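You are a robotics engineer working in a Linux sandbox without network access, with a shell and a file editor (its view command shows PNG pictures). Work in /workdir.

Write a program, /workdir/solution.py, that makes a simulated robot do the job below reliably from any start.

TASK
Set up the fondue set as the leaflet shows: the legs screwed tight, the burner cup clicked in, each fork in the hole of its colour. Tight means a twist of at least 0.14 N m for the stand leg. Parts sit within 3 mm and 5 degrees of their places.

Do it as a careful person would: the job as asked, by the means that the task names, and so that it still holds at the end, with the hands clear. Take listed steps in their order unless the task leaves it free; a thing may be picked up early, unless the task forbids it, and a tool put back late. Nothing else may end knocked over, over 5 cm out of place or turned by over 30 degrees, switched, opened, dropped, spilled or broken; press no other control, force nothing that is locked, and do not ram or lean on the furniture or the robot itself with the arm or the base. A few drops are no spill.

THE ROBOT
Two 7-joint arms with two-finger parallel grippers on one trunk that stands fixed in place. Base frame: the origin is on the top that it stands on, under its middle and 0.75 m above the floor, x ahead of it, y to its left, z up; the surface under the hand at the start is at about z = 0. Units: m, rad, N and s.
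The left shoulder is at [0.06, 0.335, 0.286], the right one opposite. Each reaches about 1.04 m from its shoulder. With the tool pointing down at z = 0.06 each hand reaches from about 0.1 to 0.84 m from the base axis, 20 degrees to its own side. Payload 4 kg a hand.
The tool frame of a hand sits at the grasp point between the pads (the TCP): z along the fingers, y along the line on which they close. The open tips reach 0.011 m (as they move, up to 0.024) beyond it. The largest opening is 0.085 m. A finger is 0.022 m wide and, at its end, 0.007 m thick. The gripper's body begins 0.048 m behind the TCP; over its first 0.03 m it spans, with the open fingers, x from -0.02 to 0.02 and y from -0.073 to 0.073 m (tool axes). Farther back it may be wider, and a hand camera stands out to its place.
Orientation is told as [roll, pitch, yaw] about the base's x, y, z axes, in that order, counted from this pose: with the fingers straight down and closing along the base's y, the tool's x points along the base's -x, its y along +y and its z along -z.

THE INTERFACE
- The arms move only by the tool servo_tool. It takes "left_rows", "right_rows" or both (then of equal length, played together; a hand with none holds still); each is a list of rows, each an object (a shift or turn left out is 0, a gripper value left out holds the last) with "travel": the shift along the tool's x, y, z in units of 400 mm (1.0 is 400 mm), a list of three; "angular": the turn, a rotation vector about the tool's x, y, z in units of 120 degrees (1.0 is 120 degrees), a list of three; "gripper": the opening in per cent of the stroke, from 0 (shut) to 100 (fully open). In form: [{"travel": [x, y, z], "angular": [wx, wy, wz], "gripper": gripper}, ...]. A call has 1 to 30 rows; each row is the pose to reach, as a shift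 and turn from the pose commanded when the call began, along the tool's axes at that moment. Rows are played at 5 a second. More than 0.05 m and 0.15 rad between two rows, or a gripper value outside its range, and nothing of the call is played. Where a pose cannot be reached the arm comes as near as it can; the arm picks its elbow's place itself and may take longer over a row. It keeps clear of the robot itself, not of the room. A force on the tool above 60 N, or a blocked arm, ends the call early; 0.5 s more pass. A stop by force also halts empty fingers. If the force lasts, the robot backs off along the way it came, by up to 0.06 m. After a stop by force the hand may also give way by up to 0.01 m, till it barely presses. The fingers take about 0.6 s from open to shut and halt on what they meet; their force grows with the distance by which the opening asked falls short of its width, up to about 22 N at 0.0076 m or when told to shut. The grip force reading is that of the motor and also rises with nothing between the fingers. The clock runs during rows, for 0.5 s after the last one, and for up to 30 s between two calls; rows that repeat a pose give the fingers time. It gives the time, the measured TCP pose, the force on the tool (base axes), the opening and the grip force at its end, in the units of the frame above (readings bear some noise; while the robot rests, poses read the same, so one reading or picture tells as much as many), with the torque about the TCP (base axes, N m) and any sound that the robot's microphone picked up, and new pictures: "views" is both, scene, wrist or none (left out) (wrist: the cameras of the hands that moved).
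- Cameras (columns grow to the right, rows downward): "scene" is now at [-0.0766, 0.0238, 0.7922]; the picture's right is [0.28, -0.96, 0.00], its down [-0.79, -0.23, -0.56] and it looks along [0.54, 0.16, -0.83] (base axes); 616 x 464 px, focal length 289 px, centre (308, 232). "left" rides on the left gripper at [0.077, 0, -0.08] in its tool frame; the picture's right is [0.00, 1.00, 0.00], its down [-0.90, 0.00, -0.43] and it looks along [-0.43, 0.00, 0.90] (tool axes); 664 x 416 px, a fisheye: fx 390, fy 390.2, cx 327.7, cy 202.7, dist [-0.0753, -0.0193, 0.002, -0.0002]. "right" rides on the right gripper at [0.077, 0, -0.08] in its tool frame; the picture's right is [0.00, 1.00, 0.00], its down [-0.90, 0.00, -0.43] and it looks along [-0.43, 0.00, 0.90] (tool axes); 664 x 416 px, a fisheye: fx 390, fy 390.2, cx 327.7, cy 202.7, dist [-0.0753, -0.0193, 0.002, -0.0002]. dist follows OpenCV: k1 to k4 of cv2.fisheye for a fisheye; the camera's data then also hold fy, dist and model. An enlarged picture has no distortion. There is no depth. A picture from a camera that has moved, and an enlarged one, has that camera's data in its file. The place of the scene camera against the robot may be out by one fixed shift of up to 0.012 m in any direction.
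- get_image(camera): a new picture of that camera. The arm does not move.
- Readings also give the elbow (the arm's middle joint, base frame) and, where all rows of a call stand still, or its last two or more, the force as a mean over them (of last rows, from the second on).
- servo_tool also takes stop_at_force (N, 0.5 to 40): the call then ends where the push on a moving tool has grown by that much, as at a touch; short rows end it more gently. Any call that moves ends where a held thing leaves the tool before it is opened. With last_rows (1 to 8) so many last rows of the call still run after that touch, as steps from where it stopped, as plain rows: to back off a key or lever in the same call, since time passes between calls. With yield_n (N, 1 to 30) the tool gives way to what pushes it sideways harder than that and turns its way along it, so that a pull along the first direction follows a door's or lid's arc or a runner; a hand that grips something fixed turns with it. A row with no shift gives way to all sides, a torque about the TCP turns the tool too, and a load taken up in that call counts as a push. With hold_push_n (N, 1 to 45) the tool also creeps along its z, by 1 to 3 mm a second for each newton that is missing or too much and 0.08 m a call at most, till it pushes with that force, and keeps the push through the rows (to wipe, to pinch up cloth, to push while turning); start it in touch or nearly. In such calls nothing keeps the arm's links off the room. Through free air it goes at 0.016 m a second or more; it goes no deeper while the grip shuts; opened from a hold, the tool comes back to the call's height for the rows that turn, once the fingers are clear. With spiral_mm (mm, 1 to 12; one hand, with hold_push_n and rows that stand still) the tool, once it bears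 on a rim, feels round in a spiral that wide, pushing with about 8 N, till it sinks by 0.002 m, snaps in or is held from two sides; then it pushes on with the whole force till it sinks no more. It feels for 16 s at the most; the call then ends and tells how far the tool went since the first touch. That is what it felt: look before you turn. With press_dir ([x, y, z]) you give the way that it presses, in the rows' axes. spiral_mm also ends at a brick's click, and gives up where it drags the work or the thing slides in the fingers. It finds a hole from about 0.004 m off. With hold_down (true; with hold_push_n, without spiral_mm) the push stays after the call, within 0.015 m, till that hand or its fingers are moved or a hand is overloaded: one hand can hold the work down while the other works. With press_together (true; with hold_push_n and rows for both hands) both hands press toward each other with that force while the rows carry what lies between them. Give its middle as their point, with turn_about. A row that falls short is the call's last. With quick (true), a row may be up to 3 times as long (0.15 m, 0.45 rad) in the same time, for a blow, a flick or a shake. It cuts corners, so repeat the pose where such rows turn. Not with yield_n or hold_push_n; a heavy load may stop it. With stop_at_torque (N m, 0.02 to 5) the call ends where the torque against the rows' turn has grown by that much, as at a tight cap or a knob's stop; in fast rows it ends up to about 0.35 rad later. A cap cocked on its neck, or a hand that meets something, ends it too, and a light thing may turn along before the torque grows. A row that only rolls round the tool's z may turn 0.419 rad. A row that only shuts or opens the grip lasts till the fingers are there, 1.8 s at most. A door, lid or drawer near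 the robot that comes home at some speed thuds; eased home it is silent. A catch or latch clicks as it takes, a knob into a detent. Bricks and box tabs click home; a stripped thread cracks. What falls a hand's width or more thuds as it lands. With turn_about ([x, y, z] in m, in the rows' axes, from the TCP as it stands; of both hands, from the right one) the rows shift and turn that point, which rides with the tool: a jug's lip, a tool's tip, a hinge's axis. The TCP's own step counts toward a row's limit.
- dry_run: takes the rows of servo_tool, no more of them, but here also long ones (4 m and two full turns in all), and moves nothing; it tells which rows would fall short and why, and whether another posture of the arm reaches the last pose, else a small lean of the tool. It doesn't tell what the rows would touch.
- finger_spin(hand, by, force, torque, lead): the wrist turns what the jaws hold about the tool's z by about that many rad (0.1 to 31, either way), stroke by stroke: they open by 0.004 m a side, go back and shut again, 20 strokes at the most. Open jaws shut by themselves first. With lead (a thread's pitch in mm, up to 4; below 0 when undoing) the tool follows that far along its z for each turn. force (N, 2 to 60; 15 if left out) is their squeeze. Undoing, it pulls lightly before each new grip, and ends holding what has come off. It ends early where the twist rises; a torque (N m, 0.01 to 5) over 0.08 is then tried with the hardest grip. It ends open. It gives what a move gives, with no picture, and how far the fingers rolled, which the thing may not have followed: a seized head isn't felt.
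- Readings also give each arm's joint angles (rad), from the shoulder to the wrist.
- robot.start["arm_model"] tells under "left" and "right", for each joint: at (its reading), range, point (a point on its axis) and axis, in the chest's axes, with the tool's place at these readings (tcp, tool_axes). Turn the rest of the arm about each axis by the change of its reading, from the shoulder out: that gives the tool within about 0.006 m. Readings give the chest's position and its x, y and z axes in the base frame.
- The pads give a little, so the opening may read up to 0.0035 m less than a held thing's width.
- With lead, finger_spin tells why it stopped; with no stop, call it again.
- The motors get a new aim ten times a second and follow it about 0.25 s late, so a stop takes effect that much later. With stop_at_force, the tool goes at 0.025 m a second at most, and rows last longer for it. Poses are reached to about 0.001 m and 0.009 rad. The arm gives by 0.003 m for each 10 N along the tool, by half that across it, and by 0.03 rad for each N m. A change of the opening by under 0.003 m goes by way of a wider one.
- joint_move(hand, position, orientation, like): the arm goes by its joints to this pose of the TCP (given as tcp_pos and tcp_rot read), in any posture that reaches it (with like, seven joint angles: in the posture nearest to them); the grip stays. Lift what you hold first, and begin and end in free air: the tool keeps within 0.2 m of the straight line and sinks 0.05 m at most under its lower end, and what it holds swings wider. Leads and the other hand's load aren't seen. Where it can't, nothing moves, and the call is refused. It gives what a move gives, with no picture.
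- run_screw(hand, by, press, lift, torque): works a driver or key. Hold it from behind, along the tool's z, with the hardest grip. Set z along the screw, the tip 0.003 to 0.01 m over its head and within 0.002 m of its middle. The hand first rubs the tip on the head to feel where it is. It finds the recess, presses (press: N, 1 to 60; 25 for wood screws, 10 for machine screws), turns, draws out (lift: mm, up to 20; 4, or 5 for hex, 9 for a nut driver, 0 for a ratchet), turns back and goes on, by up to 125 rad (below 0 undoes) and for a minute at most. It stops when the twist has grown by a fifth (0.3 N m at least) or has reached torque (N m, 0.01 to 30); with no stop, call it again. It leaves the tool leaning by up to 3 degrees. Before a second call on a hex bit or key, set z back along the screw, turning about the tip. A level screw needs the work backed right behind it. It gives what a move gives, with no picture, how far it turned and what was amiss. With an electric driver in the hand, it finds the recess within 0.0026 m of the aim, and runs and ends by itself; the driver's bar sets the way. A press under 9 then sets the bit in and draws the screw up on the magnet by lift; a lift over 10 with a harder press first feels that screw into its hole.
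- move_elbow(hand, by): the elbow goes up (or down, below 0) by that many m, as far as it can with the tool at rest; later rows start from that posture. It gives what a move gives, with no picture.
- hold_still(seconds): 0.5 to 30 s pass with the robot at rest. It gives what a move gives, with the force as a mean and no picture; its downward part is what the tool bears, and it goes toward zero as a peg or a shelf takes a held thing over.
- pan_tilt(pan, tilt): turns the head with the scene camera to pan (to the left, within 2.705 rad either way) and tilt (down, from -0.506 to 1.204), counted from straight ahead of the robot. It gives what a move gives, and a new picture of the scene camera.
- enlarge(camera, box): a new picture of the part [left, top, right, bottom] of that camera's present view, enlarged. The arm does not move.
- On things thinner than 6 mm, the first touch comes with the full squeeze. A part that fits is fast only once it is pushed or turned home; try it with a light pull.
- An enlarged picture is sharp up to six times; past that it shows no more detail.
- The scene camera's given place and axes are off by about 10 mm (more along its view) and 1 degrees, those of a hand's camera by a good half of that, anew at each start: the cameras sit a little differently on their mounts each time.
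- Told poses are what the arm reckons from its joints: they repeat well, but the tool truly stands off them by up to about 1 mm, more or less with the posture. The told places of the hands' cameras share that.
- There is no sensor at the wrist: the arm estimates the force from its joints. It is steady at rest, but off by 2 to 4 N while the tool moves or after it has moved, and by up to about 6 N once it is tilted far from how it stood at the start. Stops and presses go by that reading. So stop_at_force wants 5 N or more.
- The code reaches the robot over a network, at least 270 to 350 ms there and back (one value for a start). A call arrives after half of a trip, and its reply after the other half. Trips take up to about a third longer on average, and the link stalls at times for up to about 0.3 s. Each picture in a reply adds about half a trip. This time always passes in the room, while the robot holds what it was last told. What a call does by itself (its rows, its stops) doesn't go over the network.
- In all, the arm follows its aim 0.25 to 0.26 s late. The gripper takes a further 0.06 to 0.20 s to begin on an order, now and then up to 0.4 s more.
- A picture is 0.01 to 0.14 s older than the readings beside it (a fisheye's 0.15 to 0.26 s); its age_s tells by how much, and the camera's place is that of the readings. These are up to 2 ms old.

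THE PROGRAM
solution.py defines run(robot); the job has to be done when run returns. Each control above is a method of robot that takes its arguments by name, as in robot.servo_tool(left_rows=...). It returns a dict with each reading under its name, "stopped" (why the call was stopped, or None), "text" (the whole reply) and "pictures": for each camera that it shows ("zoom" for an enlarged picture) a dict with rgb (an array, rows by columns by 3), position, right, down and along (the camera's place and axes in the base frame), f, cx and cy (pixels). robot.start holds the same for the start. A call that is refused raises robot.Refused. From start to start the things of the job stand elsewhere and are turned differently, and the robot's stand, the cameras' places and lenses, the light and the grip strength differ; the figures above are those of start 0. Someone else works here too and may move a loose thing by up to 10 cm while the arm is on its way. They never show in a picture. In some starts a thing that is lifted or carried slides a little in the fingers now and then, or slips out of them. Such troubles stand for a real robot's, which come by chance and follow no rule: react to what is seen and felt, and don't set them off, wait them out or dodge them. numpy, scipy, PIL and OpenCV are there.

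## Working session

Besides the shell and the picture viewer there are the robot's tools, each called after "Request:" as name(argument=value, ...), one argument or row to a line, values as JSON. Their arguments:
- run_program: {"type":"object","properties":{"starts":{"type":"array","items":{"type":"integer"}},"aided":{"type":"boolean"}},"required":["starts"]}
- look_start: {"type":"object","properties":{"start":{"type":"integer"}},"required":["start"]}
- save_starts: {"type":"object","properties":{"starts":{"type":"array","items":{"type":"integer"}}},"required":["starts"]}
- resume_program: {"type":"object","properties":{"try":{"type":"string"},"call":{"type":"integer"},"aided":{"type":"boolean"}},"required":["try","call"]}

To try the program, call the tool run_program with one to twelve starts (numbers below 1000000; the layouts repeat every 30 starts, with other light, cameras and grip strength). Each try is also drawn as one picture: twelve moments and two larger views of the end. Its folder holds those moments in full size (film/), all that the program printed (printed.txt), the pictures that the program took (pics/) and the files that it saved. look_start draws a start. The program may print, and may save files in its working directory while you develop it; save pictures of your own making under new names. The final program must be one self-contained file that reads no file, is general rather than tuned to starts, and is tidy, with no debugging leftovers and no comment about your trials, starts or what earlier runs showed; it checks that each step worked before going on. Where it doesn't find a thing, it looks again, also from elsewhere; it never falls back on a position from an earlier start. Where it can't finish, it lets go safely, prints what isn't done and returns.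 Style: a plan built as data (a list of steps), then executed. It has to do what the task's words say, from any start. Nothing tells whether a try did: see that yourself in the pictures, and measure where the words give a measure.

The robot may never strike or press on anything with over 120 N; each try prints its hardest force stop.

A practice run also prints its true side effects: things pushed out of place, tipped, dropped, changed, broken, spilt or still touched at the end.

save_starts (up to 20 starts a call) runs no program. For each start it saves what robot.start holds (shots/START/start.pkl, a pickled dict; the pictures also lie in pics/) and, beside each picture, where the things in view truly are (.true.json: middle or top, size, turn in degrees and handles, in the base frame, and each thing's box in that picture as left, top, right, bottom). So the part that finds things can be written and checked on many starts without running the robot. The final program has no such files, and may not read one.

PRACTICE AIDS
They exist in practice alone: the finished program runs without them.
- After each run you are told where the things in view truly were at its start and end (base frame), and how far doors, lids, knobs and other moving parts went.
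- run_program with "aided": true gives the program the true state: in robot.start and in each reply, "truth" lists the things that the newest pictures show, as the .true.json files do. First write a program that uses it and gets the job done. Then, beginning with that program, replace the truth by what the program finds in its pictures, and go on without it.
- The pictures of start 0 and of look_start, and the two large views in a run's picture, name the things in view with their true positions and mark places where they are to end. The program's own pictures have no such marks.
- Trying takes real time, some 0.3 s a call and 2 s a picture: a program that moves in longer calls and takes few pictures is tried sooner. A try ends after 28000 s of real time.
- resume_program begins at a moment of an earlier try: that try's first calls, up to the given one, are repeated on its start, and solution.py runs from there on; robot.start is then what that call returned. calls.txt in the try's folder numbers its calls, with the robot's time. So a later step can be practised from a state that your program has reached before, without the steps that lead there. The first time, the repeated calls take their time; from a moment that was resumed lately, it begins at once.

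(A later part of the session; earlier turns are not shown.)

```bash
cd /workdir && cat src/b_parts.py src/c_vision.py
```

```text
# ------------------------------------------------------------------------------ the parts

@dataclass
class Hold:
    """How an upright part is held: across it, or by its wall at a radius from its axis."""
    width: float
    low: float              # height on the part that the fingertips reach down to
    slack: float            # how much wider than the part the fingers open
    radius: float = 0.0
    slope: float = 0.0      # of the wall
    bearings: tuple = tuple(around(24))


@dataclass
class Kind:
    """The shape of a part, in a frame with z along its axis and the origin at its lower end."""
    name: str
    solids: list
    outline: Outline
    hold: Hold = None
    depth: float = 0.0                   # how far it goes into or over what takes it
    turns: tuple = tuple(around(24))     # turns about its axis in which it fits its place
    lying: float = None                  # where along its axis it is held when it lies

    def balls(self):
        return np.vstack([solid.balls() for solid in self.solids])


BOARD_TOP = 0.018
HOLDER_TOP = 0.128
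STUDS = [apply(turn(Z, a), [0.075, 0, 0]) for a in around(3)]
HOLES = [np.array([(k - 2.5) * 0.031, -0.155, 0]) for k in range(6)]
FORK_COLOURS = ("red", "yellow", "green", "blue", "white", "purple")

BOARD = Kind(
    "board",
    [box((-0.1075, 0.1075), (-0.1845, 0.099), (0, 0.0165)), tube(0.029, 0.0335, BOARD_TOP, 0.0218),
     box((-0.105, 0.105), (-0.173, -0.137), (0.114, HOLDER_TOP))]
    + [tube(0, 0.005, BOARD_TOP, 0.114).at(shift(x, -0.155)) for x in (-0.097, 0.097)]
    + [tube(0, 0.003, BOARD_TOP, 0.028).at(shift(*stud)) for stud in STUDS],
    rectangle((-0.1077, 0.1077), (-0.1846, 0.0988), 0.0165, 0.016, 20)
    + turned((40, 18), (34, 18), (33.5, 22), (29.8, 22), (28.5, 19.5), (28.5, 18), (20, 18), ridges=CONTOUR)
    + repeated(turned((9, 18), (3, 18), (3, 27.5), (1.9, 30), (0, 30), ridges=CONTOUR), [shift(*s) for s in STUDS])
    + repeated(turned((20, 128.4), (13.6, 128.4), (5.9, 128.4), (5.9, 125)), [shift(*hole) for hole in HOLES]))
LEG = Kind(
    "leg", [tube(0, 0.0126, 0, 0.014), tube(0, 0.008, 0, 0.08), tube(0, 0.004, 0, 0.089), tube(0, 0.0025, 0, 0.093)],
    turned((0, 0), (13, 0), (12.3, 14), (8, 14), (8, 80), (4, 80), (4, 87.8), (2.4, 93), (0, 93)),
    Hold(0.016, 0.037, 0.022), depth=0.012, lying=0.05)
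CUP = Kind(
    "burner cup", [tube(0.023, 0.0277, 0, 0.024), tube(0, 0.027, 0, 0.004)],
    turned((0, 0), (27.4, 0), (27.9, 23.9), (23.1, 23.9), (23.1, 20)),
    Hold(0.056, 0.007, 0.016), depth=0.004)
TIN = Kind(
    "fuel tin", [tube(0, 0.0224, 0, 0.037)],
    turned((0, 1), (22.4, 1), (22.4, 4.5), (22.4, 30.5), (22.4, 36)) + turned((22.4, 37), (21.3, 38), (15.9, 38), (0, 38)),
    Hold(0.045, 0.024, 0.016), depth=0.021)
DAMPER = Kind(
    "damper", [tube(0, 0.026, 0, 0.007), tube(0, 0.025, 0, 0.01), tube(0.009, 0.012, 0, 0.018)],
    turned((0, 0), (26.1, 0), (26.1, 7), (25, 10), (13, 10)) + turned((11, 18), (8.9, 18), (8.9, 15)),
    Hold(0.052, 0.0018, 0.016), depth=0.006)
RING = Kind(
    "pot ring",
    [tube(0.043, 0.049, 0, 0.016)]
    + [box((0.047, 0.068), (-0.008, 0.008), (0, 0.005)).at(turn(Z, a)) for a in around(3)]
    + [tube(0.0047, 0.0108, 0, 0.005).at(shift(*stud)) for stud in STUDS],
    turned((43, 3), (43, 0), (49, 0), (49, 15.8), (43, 15.8), (43, 13), ridges=CONTOUR)
    + repeated(turned((4.7, 3), (4.7, 0), (10.9, 0), (10.9, 5.2), (4.7, 5.2), (4.7, 3), ridges=CONTOUR).at(shift(0.075))
               + bar((0.051, 0.065), (-0.008, 0.008), (0.0005, 0.005)), [turn(Z, a) for a in around(3)]),
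    Hold(0.006, 0.002, 0.018, 0.046, bearings=tuple(a + b for a in around(3) for b in (-0.8, -0.52, -0.25))),
    depth=0.015, turns=tuple(around(3)))
POT = Kind(
    "pot",
    [tube(0.052, 0.056, 0.012, 0.061, flare=0.08), tube(0, 0.052, 0.009, 0.013), tube(0, 0.042, 0, 0.012),
     box((0.058, 0.122), (-0.0095, 0.0095), (0.0422, 0.0565))],
    turned((42, 9), (54.2, 13), (58, 61), (53.9, 61), (53.5, 56)) + bar((0.072, 0.115), (-0.0095, 0.0095), (0.0422, 0.0565)),
    Hold(0.004, 0.04, 0.02, 0.0553, 0.08), depth=0.008, turns=(0.0,))
CROCK = Kind(
    "crock",
    [tube(0.0494, 0.0532, 0.045, 0.058), tube(0.05, 0.059, 0.0464, 0.0497), tube(0.0445, 0.049, 0, 0.046, flare=0.17),
     tube(0, 0.043, 0, 0.005)],
    turned((52, 46.4), (59, 46.4), (59, 49.7), (53.2, 49.7), (53.2, 58), (49.4, 58), (49.4, 55)),
    Hold(0.0094, 0.044, 0.016, 0.0541), depth=0.046)
LID = Kind(
    "lid", [tube(0, 0.0535, 0.006, 0.009), tube(0, 0.048, 0, 0.009), tube(0, 0.006, 0, 0.025), tube(0, 0.0115, 0.025, 0.036)],
    turned((48, 6), (53.9, 6), (53.9, 9), (12, 11), ridges=CONTOUR)
    + turned((6, 25.3), (11.8, 25.3), (11.8, 34.6), (9.9, 37), (0, 37), ridges=CONTOUR),
    Hold(0.024, 0.018, 0.02), depth=0.006)
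FORK = Kind(
    "fork",
    [tube(0, 0.0037, 0, 0.022), tube(0, 0.0017, 0, 0.09), tube(0, 0.0042, 0.09, 0.101), tube(0, 0.006, 0.101, 0.175)],
    turned((1.8, 24), (1.8, 82), (4.2, 89.5), (4.2, 101), (6.5, 101), (5.9, 174.5), (0, 177), ridges=CONTOUR),
    Hold(0.013, 0.125, 0.007), depth=0.101, lying=0.129)


LEAFLET = Kind(
    "leaflet",
    [box((-0.21, 0.21), (0, 0.297), (-0.2, 0)).at(shift(0.004, 0, 0.007) @ turn(Z, -math.pi / 2) @ turn(X, math.pi / 3))],
    rectangle((-0.21, 0.21), (0, 0.297), 0, 0, 30).at(shift(0.004, 0, 0.007) @ turn(Z, -math.pi / 2) @ turn(X, math.pi / 3)))


@dataclass(eq=False)
class Part:
    name: str
    kind: Kind
    pose: np.ndarray = None     # None while it has not been found
    fitted: bool = False

    def solids(self):
        return [] if self.pose is None else [solid.at(self.pose) for solid in self.kind.solids]


STAND = [tube(0, 0.052, 0, 0.05), box((-0.09, 0.045), (-0.035, 0.035), (0, 0.13))]
STAND += [capsule((0.06, y, 0), (0.06, y, 0.29), 0.052) for y in (-0.33, 0.33)]


def room(board):
    """The walls, the counter and the robot's mast; the board lies in the table's middle."""
    middle = shift(*apply(board, [0, -0.0425, 0]))
    solids = [box((-2, 2), (-1.6, -0.595), (-1, 2)), box((0.33, 1.3), (-2, 2), (-1, 2)),
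              box((-0.3, 0.4), (0.595, 1.3), (-1, 0.19))]
    return [solid.at(middle) for solid in solids] + [capsule((-0.02, 0, 0.1), (-0.09, 0, 0.85), 0.045)]


def grasps(part, tilt):
    """Tool poses that hold the part, with the tool tilted about the line its fingers close on."""
    hold, pose = part.kind.hold, part.pose
    tool = DOWN @ shift(z=0.008 - fingertip(hold.width))
    if lean(pose) > 1:
        along = unit(pose[:3, 2] * [1, 1, 0])
        spot = frame(apply(pose, [0, 0, part.kind.lying]), np.array([along, np.cross(Z, along), Z]).T)
        return [spot @ turn(Y, tilt) @ turn(Z, side) @ tool for side in (0, math.pi)]
    height = hold.low + 0.008 * math.cos(tilt) + 0.009 * abs(math.sin(tilt))
    spot = shift(0, hold.radius, height) @ turn(X, -hold.slope) @ turn(Y, tilt) @ tool
    return [pose @ turn(Z, bearing) @ spot for bearing in hold.bearings]


# ------------------------------------------------------------------------------ pictures

def camera_pose(picture):
    axes = np.array([picture["right"], picture["down"], picture["along"]]).T
    return frame(picture["position"], Rotation.from_matrix(axes).as_matrix())


def sample(image, pixels):
    """The image's values at an array [row, column, 2] of pixel places."""
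    return cv2.remap(image, np.ascontiguousarray(pixels, np.float32), None, cv2.INTER_LINEAR,
                     borderMode=cv2.BORDER_REPLICATE)


class Picture:
    """A picture without distortion, with the pose of what carried its camera."""

    def __init__(self, data, lens, carrier, opening=None):
        self.rgb, self.focal = data["rgb"], data["f"]
        self.centre = np.array([data["cx"], data["cy"]]) - 0.5
        self.size = np.array(self.rgb.shape[1::-1])
        self.lens, self.carrier, self.opening = lens, carrier, opening
        self.fingers = [] if opening is None else [solid.at(carrier) for solid in finger_solids(opening)]
        self.smooth = cv2.GaussianBlur(16 * np.sqrt(self.rgb.astype(np.float32) + 8), (0, 0), 0.8)
        self.field = None

    @property
    def pose(self):
        return self.carrier @ self.lens.mount.pose

    def pixels(self, points):
        """Where points given in the camera's axes appear."""
        return points[..., :2] * (self.focal / np.maximum(points[..., 2:], 0.01)) + self.centre

    def holds(self, pixels):
        return ((pixels > 3) & (pixels < self.size - 4)).all(-1)

    def edge_map(self, blur):
        """Edge strength (up to 1) times the cosine and sine of twice the edge's direction."""
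        if self.field is None:
            across, down = (cv2.Sobel(self.smooth, -1, *order, scale=0.25) for order in ((1, 0), (0, 1)))
            field = np.dstack([(down * down - across * across).sum(2), -2 * (across * down).sum(2)])
            self.field = field / (np.hypot(field[..., :1], field[..., 1:]) + 150)
        return cv2.GaussianBlur(self.field, (0, 0), max(blur, 0.8))

    def edges_near(self, pixels, normals, reach):
        """For each pixel the offset along its normal to the likeliest edge, and that edge's strength."""
        offsets = np.arange(-reach - 1, reach + 1.01, 0.5)
        lines = pixels[:, None] + offsets[:, None] * normals[:, None]
        beside = 1.5 * (normals[:, ::-1] * [1, -1])[:, None]
        colours = sum(sample(self.smooth, lines + k * beside) for k in (-1, 0, 1)) / 3
        slope = np.linalg.norm(colours[:, 2:] - colours[:, :-2], axis=2)
        before, here, after, offsets = slope[:, :-2], slope[:, 1:-1], slope[:, 2:], offsets[2:-2]
        merit = np.sqrt(here) * (here >= before) * (here > after) * np.exp(-1.5 * (offsets / reach) ** 2)
        best = np.arange(len(pixels)), merit.argmax(1)
        bend = np.minimum(before[best] - 2 * here[best] + after[best], -1e-6)
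        return offsets[best[1]] + 0.25 * (before[best] - after[best]) / bend, here[best] * (merit[best] > 0)


class Lens:
    """A camera, and where it sits on its carrier."""

    def __init__(self, link, name, carrier, spreads):
        self.link, self.name = link, name
        picture = link.robot.start["pictures"][name]
        self.data = {key: value for key, value in picture.items() if key != "rgb"}
        self.size = np.array(picture["rgb"].shape[1::-1])
        self.mount = Guess(inverse(carrier) @ camera_pose(picture), spreads)

    def raw_pixels(self, spots):
        """Where directions (x / z, y / z) fall in the camera's own picture."""
        data = self.data
        if data.get("model") == "fisheye":
            spots = cv2.fisheye.distortPoints(spots[None], np.eye(3), np.array(data["dist"], float))[0]
        return spots * data["f"] + [data["cx"], data["cy"]]

    def look(self, carrier, points, opening=None):
        """A picture enlarged round some points."""
        rays = apply(inverse(carrier @ self.mount.pose), points)
        spots = np.clip(rays[:, :2] / np.maximum(rays[:, 2:], 0.01), -1.2, 1.2)
        middle, half = (spots.max(0) + spots.min(0)) / 2, np.ptp(spots, axis=0) / 2
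        if self.data.get("model") == "fisheye":
            half = max(half.max() * 1.08, 0.2) * np.array([1, 0.15])
        else:
            half = max((half / self.size).max() * 1.08, 1 / (12 * self.data["f"])) * self.size
        low, high = self.raw_pixels(np.array([middle - half, middle + half]))
        width = np.minimum(high - low, self.size)
        low = np.clip(low, 0, self.size - width)
        reply = self.link.call("enlarge", camera=self.name, box=[int(v) for v in (*low, *(low + width))])
        return Picture(reply["pictures"]["zoom"], self, carrier, opening)


# ------------------------------------------------------------------------------ fitting outlines

FLAT = (0.02, 0.02, 0, 0, 0, 0.1)    # spreads of a thing that lies on the table


class Guess:
    """A pose being refined: it may shift and turn about a pivot by about the given spreads."""

    def __init__(self, start, spreads, pivot=None):
        self.pivot = shift(*start[:3, 3]) if pivot is None else pivot
        self.rest = inverse(self.pivot) @ start
        self.spreads, self.values = np.array(spreads, float), np.zeros(6)

    @property
    def pose(self):
        return self.pivot @ twist(self.values) @ self.rest


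def unhidden(points, eye, solids):
    """Which points an eye sees past some solids."""
    clear = np.ones(len(points), bool)
    if not solids or not len(points):
        return clear
    obstacles, lengths = Obstacles(solids), np.linalg.norm(eye - points, axis=1)
    middle = points.mean(0)
    way = obstacles.each(np.linspace(middle, eye, 12)).min(1)
    near = np.flatnonzero(way < np.linalg.norm(points - middle, axis=1).max() + lengths.max() / 20)
    rays, gone = (eye - points) / lengths[:, None], np.full(len(points), 0.003)
    for _ in range(22 if len(near) else 0):
        open_ = np.flatnonzero(clear & (gone < lengths - 0.02))
        if not len(open_):
            break
        gaps = obstacles.each(points[open_] + gone[open_, None] * rays[open_], near).min(0)
        clear[open_] = gaps > -0.0004
        gone[open_] += np.maximum(gaps, 0) + 0.0015
    return clear


class Sighting:
    """A shape in a picture. body() gives its present pose in the base frame."""

    def __init__(self, picture, outline, body, solids=(), others=()):
        self.picture, self.outline, self.body = picture, outline, body
        self.solids, self.others = list(solids), list(others)
        self.choose()

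    def camera(self):
        return self.picture.pose

    def choose(self):
        """Keep the edges that should show in the picture."""
        body, eye = self.body(), self.camera()[:3, 3]
        self.rows = self.outline.facing(apply(inverse(body), eye))
        self.facing = len(self.rows)
        self.rows = self.rows[self.picture.holds(self.pixels())]
        solids = [solid.at(body) for solid in self.solids] + self.others
        self.rows = self.rows[unhidden(apply(body, self.rows[:, :3]), eye, solids)]

    def pixels(self, along=0.0):
        view = inverse(self.camera()) @ self.body()
        return self.picture.pixels(apply(view, self.rows[:, :3] + along * self.rows[:, 3:6]))

    def measure(self, reach):
        """Look for each edge within so many pixels of where it should be."""
        pixels = self.pixels()
        self.normals = unit(self.pixels(1e-4) - pixels)[:, ::-1] * [1, -1]
        offsets, self.strengths = np.zeros((2, 0))
        if len(pixels):
            offsets, self.strengths = self.picture.edges_near(pixels, self.normals, reach)
        self.found = pixels + offsets[:, None] * self.normals

    def misses(self):
        return ((self.pixels() - self.found) * self.normals).sum(1)

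    def support(self):
        """The share of the expected edges that the picture shows in their places."""
        self.measure(3)
        slack = 0.7 + 0.00025 * self.picture.focal / np.linalg.norm(self.body()[:3, 3] - self.camera()[:3, 3])
        return ((np.abs(self.misses()) < slack) & (self.strengths > 3)).sum() / max(len(self.rows), 25)

    def scores(self, shifts, step):
        """How well the edges fit with the body shifted by each of some vectors, a step apart."""
        if len(self.rows) < 10:
            return np.zeros(len(shifts))
        camera, every = inverse(self.camera()), slice(None, None, 1 + len(self.rows) // 140)
        points = apply(camera @ self.body(), self.rows[every, :3])
        along = unit(self.pixels(1e-4) - self.pixels())[every]
        doubled = np.c_[along[:, 0] ** 2 - along[:, 1] ** 2, 2 * along[:, 0] * along[:, 1]].astype(np.float32)
        field = self.picture.edge_map(0.45 * step * self.picture.focal / max(points[:, 2].mean(), 0.05))
        pixels = self.picture.pixels(points.astype(np.float32) + (shifts @ camera[:3, :3].T).astype(np.float32)[:, None])
        return np.einsum("snk,nk->s", sample(field, pixels), doubled) / len(doubled)


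def refine(sightings, guesses, reaches=(6, 4, 3, 2)):
    """Adjust the guesses till the outlines lie on the pictures' edges."""
    free = [(guess, k) for guess in guesses for k in np.flatnonzero(guess.spreads)]
    for stage, reach in enumerate(reaches):
        for sighting in sightings:
            if stage == len(reaches) - 2:
                sighting.choose()
            sighting.measure(reach)
        misses = np.concatenate([s.misses() for s in sightings])
        trust = np.concatenate([np.clip((s.strengths - 1.5) / 4, 0, 1) for s in sightings])
        rates = []
        for guess, k in free:
            guess.values[k] += 1e-5
            rates.append((np.concatenate([s.misses() for s in sightings]) - misses) * guess.spreads[k] / 1e-5)
            guess.values[k] -= 1e-5
        rates, gone = np.array(rates), np.array([guess.values[k] / guess.spreads[k] for guess, k in free])
        change = np.zeros(len(free))
        for scale in reach * np.array([0.6, 0.4, 0.3, 0.25, 0.25]):
            weighted = rates * (0.5 * trust / (1 + ((misses + change @ rates) / scale) ** 2) ** 2)
            change = -np.linalg.solve(weighted @ rates.T + np.eye(len(free)), weighted @ misses + gone)
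        for (guess, k), amount in zip(free, change):
            guess.values[k] += amount * guess.spreads[k]


def lattice(step, *spans):
    """Points a step apart, out to either side by each of some vectors."""
    points = np.zeros((1, 3))
    for span in spans:
        count = round(np.linalg.norm(span) / step)
        points = (points[:, None] + np.outer(np.arange(-count, count + 1) * step, unit(np.array(span)))).reshape(-1, 3)
    return points


def peaks(points, scores, spacing, count):
    """The best-scoring points that lie some way apart."""
    scores, best = scores.copy(), []
    while len(best) < count and len(scores) and scores.max() > 0:
        best.append(scores.argmax())
        scores[np.linalg.norm(points - points[best[-1]], axis=1) < spacing] = 0
    return best
```

```bash
cd /workdir && cat src/d_hand.py src/e_plan.py src/f_bench.py
```

```text
# ------------------------------------------------------------------------------ moving a hand

class Link:
    """Calls to the robot, and its latest readings."""

    def __init__(self, robot):
        self.robot = robot
        self.readings = robot.start

    def call(self, control, **arguments):
        try:
            reply = getattr(self.robot, control)(**arguments)
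        except self.robot.Refused as refusal:
            raise Setback(f"{control} was refused: {refusal}") from None
        if "left_tcp_pos" in reply:
            self.readings = reply
        return reply


class Hand:
    """One arm with its gripper and camera."""

    def __init__(self, link, name):
        self.link, self.name = link, name
        start = link.robot.start
        self.arm = Arm(start["arm_model"][name], np.array(start["chest position"]))
        self.lens = Lens(link, name, self.pose, [0.005] * 3 + [0.01] * 3)
        self.chance = np.random.default_rng(0)

    def reading(self, key):
        return np.array(self.link.readings[f"{self.name}_{key}"])

    @property
    def pose(self):
        axes = Rotation.from_euler("xyz", self.reading("tcp_rot")).as_matrix()
        return frame(self.reading("tcp_pos"), axes) @ DOWN

    @property
    def posture(self):
        return self.reading("joint angles")

    @property
    def opening(self):
        return float(self.reading("opening"))

    def solids(self, posture):
        """This arm as an obstacle for the other one."""
        points, _, tool = (a[0] for a in self.arm.forward(posture[None]))
        palm = apply(tool, [[0, 0, -0.06]])[0]
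        return [capsule(points[1], points[3], 0.07), capsule(points[3], points[5], 0.07),
                capsule(points[5], palm, 0.07), Solid(shift(*palm), (0, 0, 0), skin=0.12)]

    def look(self, points):
        return self.lens.look(self.pose, points, self.opening)

    def look_wide(self):
        return self.look(apply(self.pose, [[0.16, y, 0.2] for y in (-0.19, 0.19)] + [[-0.15, 0, 0.2]]))

    # -- planning

    def options(self, poses, obstacles):
        """Postures for the first pose from which all poses are reached, and what each costs."""
        nothing = np.zeros((0, 7)), np.zeros(0)
        found = [self.arm.postures(pose) for pose in poses]
        if any(f is None for f in found):
            return nothing
        postures, links = np.array([f[0] for f in found]), np.array([f[1] for f in found])
        slack = self.arm.slack(postures).min(0)
        usable = (slack.min(-1) > 0.08) & (np.abs(postures - postures[0]).max((0, 3)) < 1.3)
        if not usable.any():
            return nothing
        gaps = obstacles.gaps(links.reshape(-1, 4), 0.08).reshape(links.shape[:3]).min((0, 2))
        usable &= gaps > 0
        cost = (np.maximum(0.6 - slack[..., [0, 2, 4, 6]], 0).sum(-1) * 2
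                + np.maximum(0.25 - slack[..., [1, 3, 5]], 0).sum(-1) * 3
                + np.abs(SWIVELS) * 0.7 + np.maximum(0.06 - gaps, 0) * 15
                + np.maximum(0.4 - np.abs(postures[..., 5]).min(0), 0) * 3)
        return postures[0][usable], cost[usable]

    def margin(self, start, end, balls, obstacles, enough):
        """The least gap on the joints' straight way between two postures."""
        count = 1 + int(np.abs(end - start).max() / 0.05)
        points, _, tools = self.arm.forward(np.linspace(start, end, count + 1))
        least = obstacles.gaps(link_balls(self.arm.shoulder, points[:, 3], points[:, 5]).reshape(-1, 4)).min()
        for k in np.argsort(np.abs(np.arange(count + 1) - count / 2)):
            if least < enough:
                break
            least = min(least, obstacles.gaps(carried(tools[k], balls)).min())
        return least

    def route(self, goal, balls, obstacles):
        """Postures to pass on a free way from the present posture to the goal."""
        start = self.posture
        need = min(0.02, *(self.margin(q, q, balls, obstacles, -1) - 0.003 for q in (start, goal)))

        def free(*postures):
            return all(self.margin(a, b, balls, obstacles, need) >= need for a, b in zip(postures, postures[1:]))

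        if free(start, goal):
            return [goal]
        ends = self.arm.forward(np.array([start, goal]))[2]
        for height in (0.05, 0.1, 0.16):
            above = [self.arm.settle(q, raised(end, height)) for q, end in zip((start, goal), ends)]
            if self.arm.slack(np.array(above)).min() > 0.04:
                for way in ([above[0]], [above[1]], above):
                    if free(start, *way, goal):
                        return way + [goal]
        for spread in np.linspace(0.15, 0.7, 250):
            via = start + self.chance.uniform(0.2, 0.8) * (goal - start) + self.chance.normal(0, spread, 7)
            if self.arm.slack(via).min() > 0.1 and free(via, via) and free(start, via, goal):
                return [via, goal]
        raise Setback(f"no free way for the {self.name} hand")

    # -- moving

    def swing(self, goal, depth=0):
        """Go to a posture by the joints, in pieces that keep the tool near a straight line."""
        start = self.posture
        tools = self.arm.forward(np.linspace(start, goal, 9))[2]
        places = tools[:, :3, 3]
        bow = np.linalg.norm(places - np.linspace(places[0], places[-1], 9), axis=1).max()
        sag = min(places[0, 2], places[-1, 2]) - places[:, 2].min()
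        if depth >= 3 or (bow < 0.1 and sag < 0.025 and np.abs(goal - start).max() < 2.4):
            rpy = Rotation.from_matrix((tools[-1] @ DOWN)[:3, :3]).as_euler("xyz")
            try:
                reply = self.link.call("joint_move", hand=self.name, position=places[-1].tolist(),
                                       orientation=rpy.tolist(), like=goal.tolist())
            except Setback:
                if depth >= 3:
                    raise
            else:
                if reply["stopped"]:
                    raise Setback(f"the {self.name} arm was stopped: {reply['stopped']}")
                return
        self.swing((start + goal) / 2, depth + 1)
        self.swing(goal, depth + 1)

    def travel(self, pose, posture, balls, obstacles):
        for via in self.route(self.arm.settle(posture, pose), balls, obstacles):
            self.swing(via)

    def rows(self, rows, **how):
        return self.link.call("servo_tool", **{f"{self.name}_rows": rows}, views="none", **how)

    def slide(self, goal, step=0.025, **how):
        """Move the tool in a straight line; the reply tells whether something stopped it."""
        while True:
            way = untwist(inverse(self.pose) @ goal)
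            count = max(1, math.ceil(np.linalg.norm(way[:3]) / step), math.ceil(np.linalg.norm(way[3:]) / 0.1))
            rows = [{"travel": (way[:3] * k / count / 0.4).tolist(), "angular": (way[3:] * k / count / THIRD).tolist()}
                    for k in range(1, min(count, 30) + 1)]
            reply = self.rows(rows, **how)
            if count <= 30 or reply["stopped"] or "out of reach" in reply["text"]:
                return reply

    def go(self, goal, step=0.025, **how):
        """Move in a straight line through free air and make sure of arriving."""
        reply = self.slide(goal, step, **how)
        distance, angle = apart(self.pose, goal)
        if distance > 0.004 or angle > 0.03:
            raise Setback(f"the {self.name} hand fell short by {distance:.3f} m: {reply['stopped'] or 'no stop'}")

    def steady(self, goal):
        """Go to a pose and trim away what the arm's sag leaves over."""
        self.go(goal)
        for _ in range(2):
            distance, angle = apart(self.pose, goal)
            if distance > 0.0003 or angle > 0.003:
                self.slide(goal)

    def grip(self, opening):
        return self.rows([{"gripper": float(np.clip(100 * opening / STROKE, 0, 100))}])


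# ------------------------------------------------------------------------------ choosing grasps

TRAVEL_HEIGHT = 0.125   # what is carried stays above this, and so above every loose part
SLAB = box((-2, 2), (-2, 2), (-1, TRAVEL_HEIGHT - 0.025))
TILTS = (0.0, 0.2, -0.2, 0.38, -0.38, 0.55, -0.55, 0.75, -0.75)


@dataclass
class Choice:
    """A tool pose at a part, and the posture in which the hand waits near it."""
    cost: float
    hand: Hand
    tool: np.ndarray
    waiting: np.ndarray
    posture: np.ndarray


def backed(tool, least=0.09):
    """The tool drawn back along its axis, to where its camera sees what it worked on."""
    rise = max(-tool[2, 2], 0.5)
    return tool @ shift(z=-min(max(least, (TRAVEL_HEIGHT + 0.025 - tool[2, 3]) / rise), 0.16))


def between(a, b):
    return [frame(a[:3, 3] + k * (b[:3, 3] - a[:3, 3]), a[:3, :3]) for k in (0.12, 0.27, 0.45, 0.7, 1.0)]


def rise_from(kind, pose):
    """How far a part is lifted to be carried off, or held over its place."""
    lowest = carried(pose, kind.balls())[:, 2].min()
    return max(TRAVEL_HEIGHT + 0.015 - lowest, kind.depth + 0.035 if lean(pose) < 1 else 0)


def rate(hand, tool, waiting, other, balls, obstacles):
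    """Choices for a tool pose that is reached from one pose and left for another."""
    postures, costs = hand.options([waiting, tool, other], obstacles)
    if not len(costs):
        return []
    gap = 1.0
    for pose in [tool] + between(tool, waiting) + between(tool, other):
        gap = min(gap, obstacles.gaps(carried(pose, balls), 0.02).min())
        if gap < 0.001:
            return []
    costs = costs + 120 * max(0.014 - gap, 0)
    return [Choice(costs[k], hand, tool, waiting, postures[k]) for k in np.argsort(costs)[:8]]


def pick_choices(hand, part, tool, obstacles):
    hold = part.kind.hold
    balls = gripper_balls(hold.width + hold.slack)
    own = Obstacles(part.solids() + [box((-2, 2), (-2, 2), (-1, 0))])
    if min(own.gaps(carried(pose, balls)).min() for pose in [tool] + between(tool, backed(tool))[:2]) < 0.0008:
        return []
    return rate(hand, tool, backed(tool), raised(tool, rise_from(part.kind, part.pose)), balls, obstacles)


def place_choices(hand, kind, tool, rise, obstacles):
    balls = gripper_balls(kind.hold.width + min(kind.hold.slack, 0.012))
    return rate(hand, tool, raised(tool, rise), backed(tool), balls, obstacles)


def effort(postures, other):
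    """What it costs to go from each of some postures to another."""
    way = np.abs(np.asarray(postures) - other)
    return 0.12 * way.max(-1) + 0.1 * way[..., :6].sum(-1)


def best_carry(hand, part, goal, obstacles, banned, limit):
    """The cheapest grasp, under a cost limit, with which the hand can bring the part to its goal."""
    best, known = None, {}
    rise = rise_from(part.kind, goal)
    for tilt in TILTS:
        extra = 3.0 * abs(tilt) if lean(part.pose) < 1 else 2.0 * abs(tilt - 0.35)
        if extra >= limit:
            continue
        for tool in grasps(part, tilt):
            if any(hand is h and apart(tool, pose)[1] < 0.15 for h, pose in banned):
                continue
            picks = pick_choices(hand, part, tool, obstacles)
            if not picks or picks[0].cost + extra >= limit:
                continue
            places = []
            for angle in part.kind.turns:
                pose = goal @ turn(Z, angle) @ inverse(part.pose) @ tool
                key = (np.round(pose, 3) + 0.0).tobytes()
                if key not in known:
                    known[key] = place_choices(hand, part.kind, pose, rise, obstacles)
                places += known[key]
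            if not places:
                continue
            postures, costs = np.array([c.posture for c in places]), np.array([c.cost for c in places])
            for pick in picks:
                pick.cost += extra + effort(hand.posture, pick.posture) + (costs + effort(postures, pick.posture)).min()
                if pick.cost < limit:
                    best, limit = pick, pick.cost
    return best


def best_place(hand, kind, held, goal, obstacles):
    """The cheapest way for the hand to bring the part that it holds to its goal."""
    rise = rise_from(kind, goal)
    choices = [choice for angle in kind.turns
               for choice in place_choices(hand, kind, goal @ turn(Z, angle) @ inverse(held), rise, obstacles)]
    return min(choices, key=lambda c: c.cost + effort(hand.posture, c.posture), default=None)


def best_view(hand, target, distance, solids, seen_from=()):
    """The cheapest pose from which the hand's camera sees a point, from a new side if it can."""
    obstacles, balls, choices = Obstacles(solids + [SLAB]), gripper_balls(STROKE), []
    for tilt in (0.0, 0.25, -0.25, 0.5, -0.5, 0.75, -0.75):
        for yaw in around(12):
            tool = shift(*target) @ turn(Z, yaw) @ turn(Y, tilt) @ DOWN @ shift(z=-distance)
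            extra = 2.5 * abs(tilt) + sum(3 * max(1.6 - apart(tool, other)[1], 0) for other in seen_from)
            if choices and extra > choices[0].cost:
                continue
            postures, costs = hand.options([tool], obstacles)
            if not len(costs) or obstacles.gaps(carried(tool, balls)).min() < 0.025:
                continue
            eye = (tool @ hand.lens.mount.pose)[:3, 3]
            costs = costs + extra + effort(postures, hand.posture) + 4 * ~unhidden(target[None] + 0.03 * Z, eye, solids)
            choices.append(Choice(costs.min(), hand, tool, tool, postures[costs.argmin()]))
            choices.sort(key=lambda choice: choice.cost)
    return choices[0] if choices else None


def resting(hand, obstacles):
    """A pose high over the arm's own side of the table, where it is out of the other's way."""
    choices = []
    for roll in around(4):
        tool = shift(0.5, hand.arm.shoulder[1], 0.68) @ turn(Y, -1.0) @ turn(Z, roll) @ DOWN
        postures, costs = hand.options([tool], obstacles)
        choices += [Choice(cost, hand, tool, tool, posture)
                    for posture, cost in zip(postures, costs + effort(postures, hand.posture))]
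    return min(choices, key=lambda choice: choice.cost)


# ------------------------------------------------------------------------------ what is on the table

class Bench:
    """Where the board, the leaflet and the parts are known to be."""

    def __init__(self):
        self.board, self.leaflet = Part("board", BOARD), Part("leaflet", LEAFLET)
        self.parts = {}

    def solids(self, *without):
        things = [self.board, self.leaflet, *self.parts.values()]
        return STAND + [solid for thing in things if thing not in without for solid in thing.solids()]

    def sighting(self, picture, part, body, *without):
        return Sighting(picture, part.kind.outline, body, part.kind.solids,
                        self.solids(part, *without) + picture.fingers)

    def best_fit(self, picture, part, starts, spans, step):
        """The pose, shifted from one of some starts along the spans, whose edges fit best."""
        shifts, fits = lattice(step, *spans), []
        for start in starts:
            scores = self.sighting(picture, part, lambda: start).scores(shifts, step)
            fits.append((scores.max(), shift(*shifts[scores.argmax()]) @ start))
        return max(fits, key=lambda fit: fit[0])[1]

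    def find_board(self, picture):
        """Find the board and the leaflet behind it in a picture of the head's camera."""
        starts = [shift(0.4, y) @ turn(Z, yaw) for y in (-0.3, 0, 0.3) for yaw in np.arange(-0.3, 0.31, 0.1)]
        board = Guess(self.best_fit(picture, self.board, starts, (0.18 * X, 0.16 * Y), 0.006), FLAT)
        sighting = self.sighting(picture, self.board, lambda: board.pose)
        refine([sighting], [board, picture.lens.mount], (5, 4, 3, 3, 2, 2))
        if sighting.support() < 0.7:
            return False
        self.board.pose = board.pose
        starts = [board.pose @ shift(0.14, -0.03) @ turn(Z, yaw) for yaw in np.arange(-0.12, 0.13, 0.03)]
        leaflet = Guess(self.best_fit(picture, self.leaflet, starts, (0.04 * X, 0.14 * Y), 0.004), FLAT)
        sighting = self.sighting(picture, self.leaflet, lambda: leaflet.pose)
        refine([sighting], [leaflet], (4, 3, 2, 2))
        self.leaflet.pose = leaflet.pose
        return sighting.support() > 0.5

    def calibrate(self, pictures):
        """Fit the hands' cameras to their own fingers and to the board, and the board with them."""
        sightings, mounts = [], {picture.lens.mount for picture in pictures}
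        board = Guess(self.board.pose, FLAT)
        for picture in pictures:
            fingers = Sighting(picture, finger_outline(picture.opening), lambda tool=picture.carrier: tool)
            if not picture.lens.mount.values.any():
                shifts = lattice(0.0012, 0.011 * X, 0.011 * Y, 0.011 * Z)
                picture.lens.mount.values[:3] = -shifts[fingers.scores(shifts @ picture.carrier[:3, :3].T, 0.0012).argmax()]
                refine([fingers], [picture.lens.mount], (6, 6, 4, 3, 2, 2))
            sightings.append(fingers)
        starts = [board.pose @ turn(Z, yaw) for yaw in np.arange(-0.06, 0.07, 0.02)]
        board = Guess(self.best_fit(pictures[-1], self.board, starts, (0.05 * X, 0.05 * Y), 0.002), FLAT)
        sightings += [self.sighting(picture, self.board, lambda: board.pose) for picture in pictures]
        refine(sightings, [board, *mounts], (10, 8, 6, 4, 3, 2, 2))
        if min(sighting.support() for sighting in sightings) < 0.6:
            return False
        self.leaflet.pose = board.pose @ inverse(self.board.pose) @ self.leaflet.pose
        self.board.pose = board.pose
        return True
```

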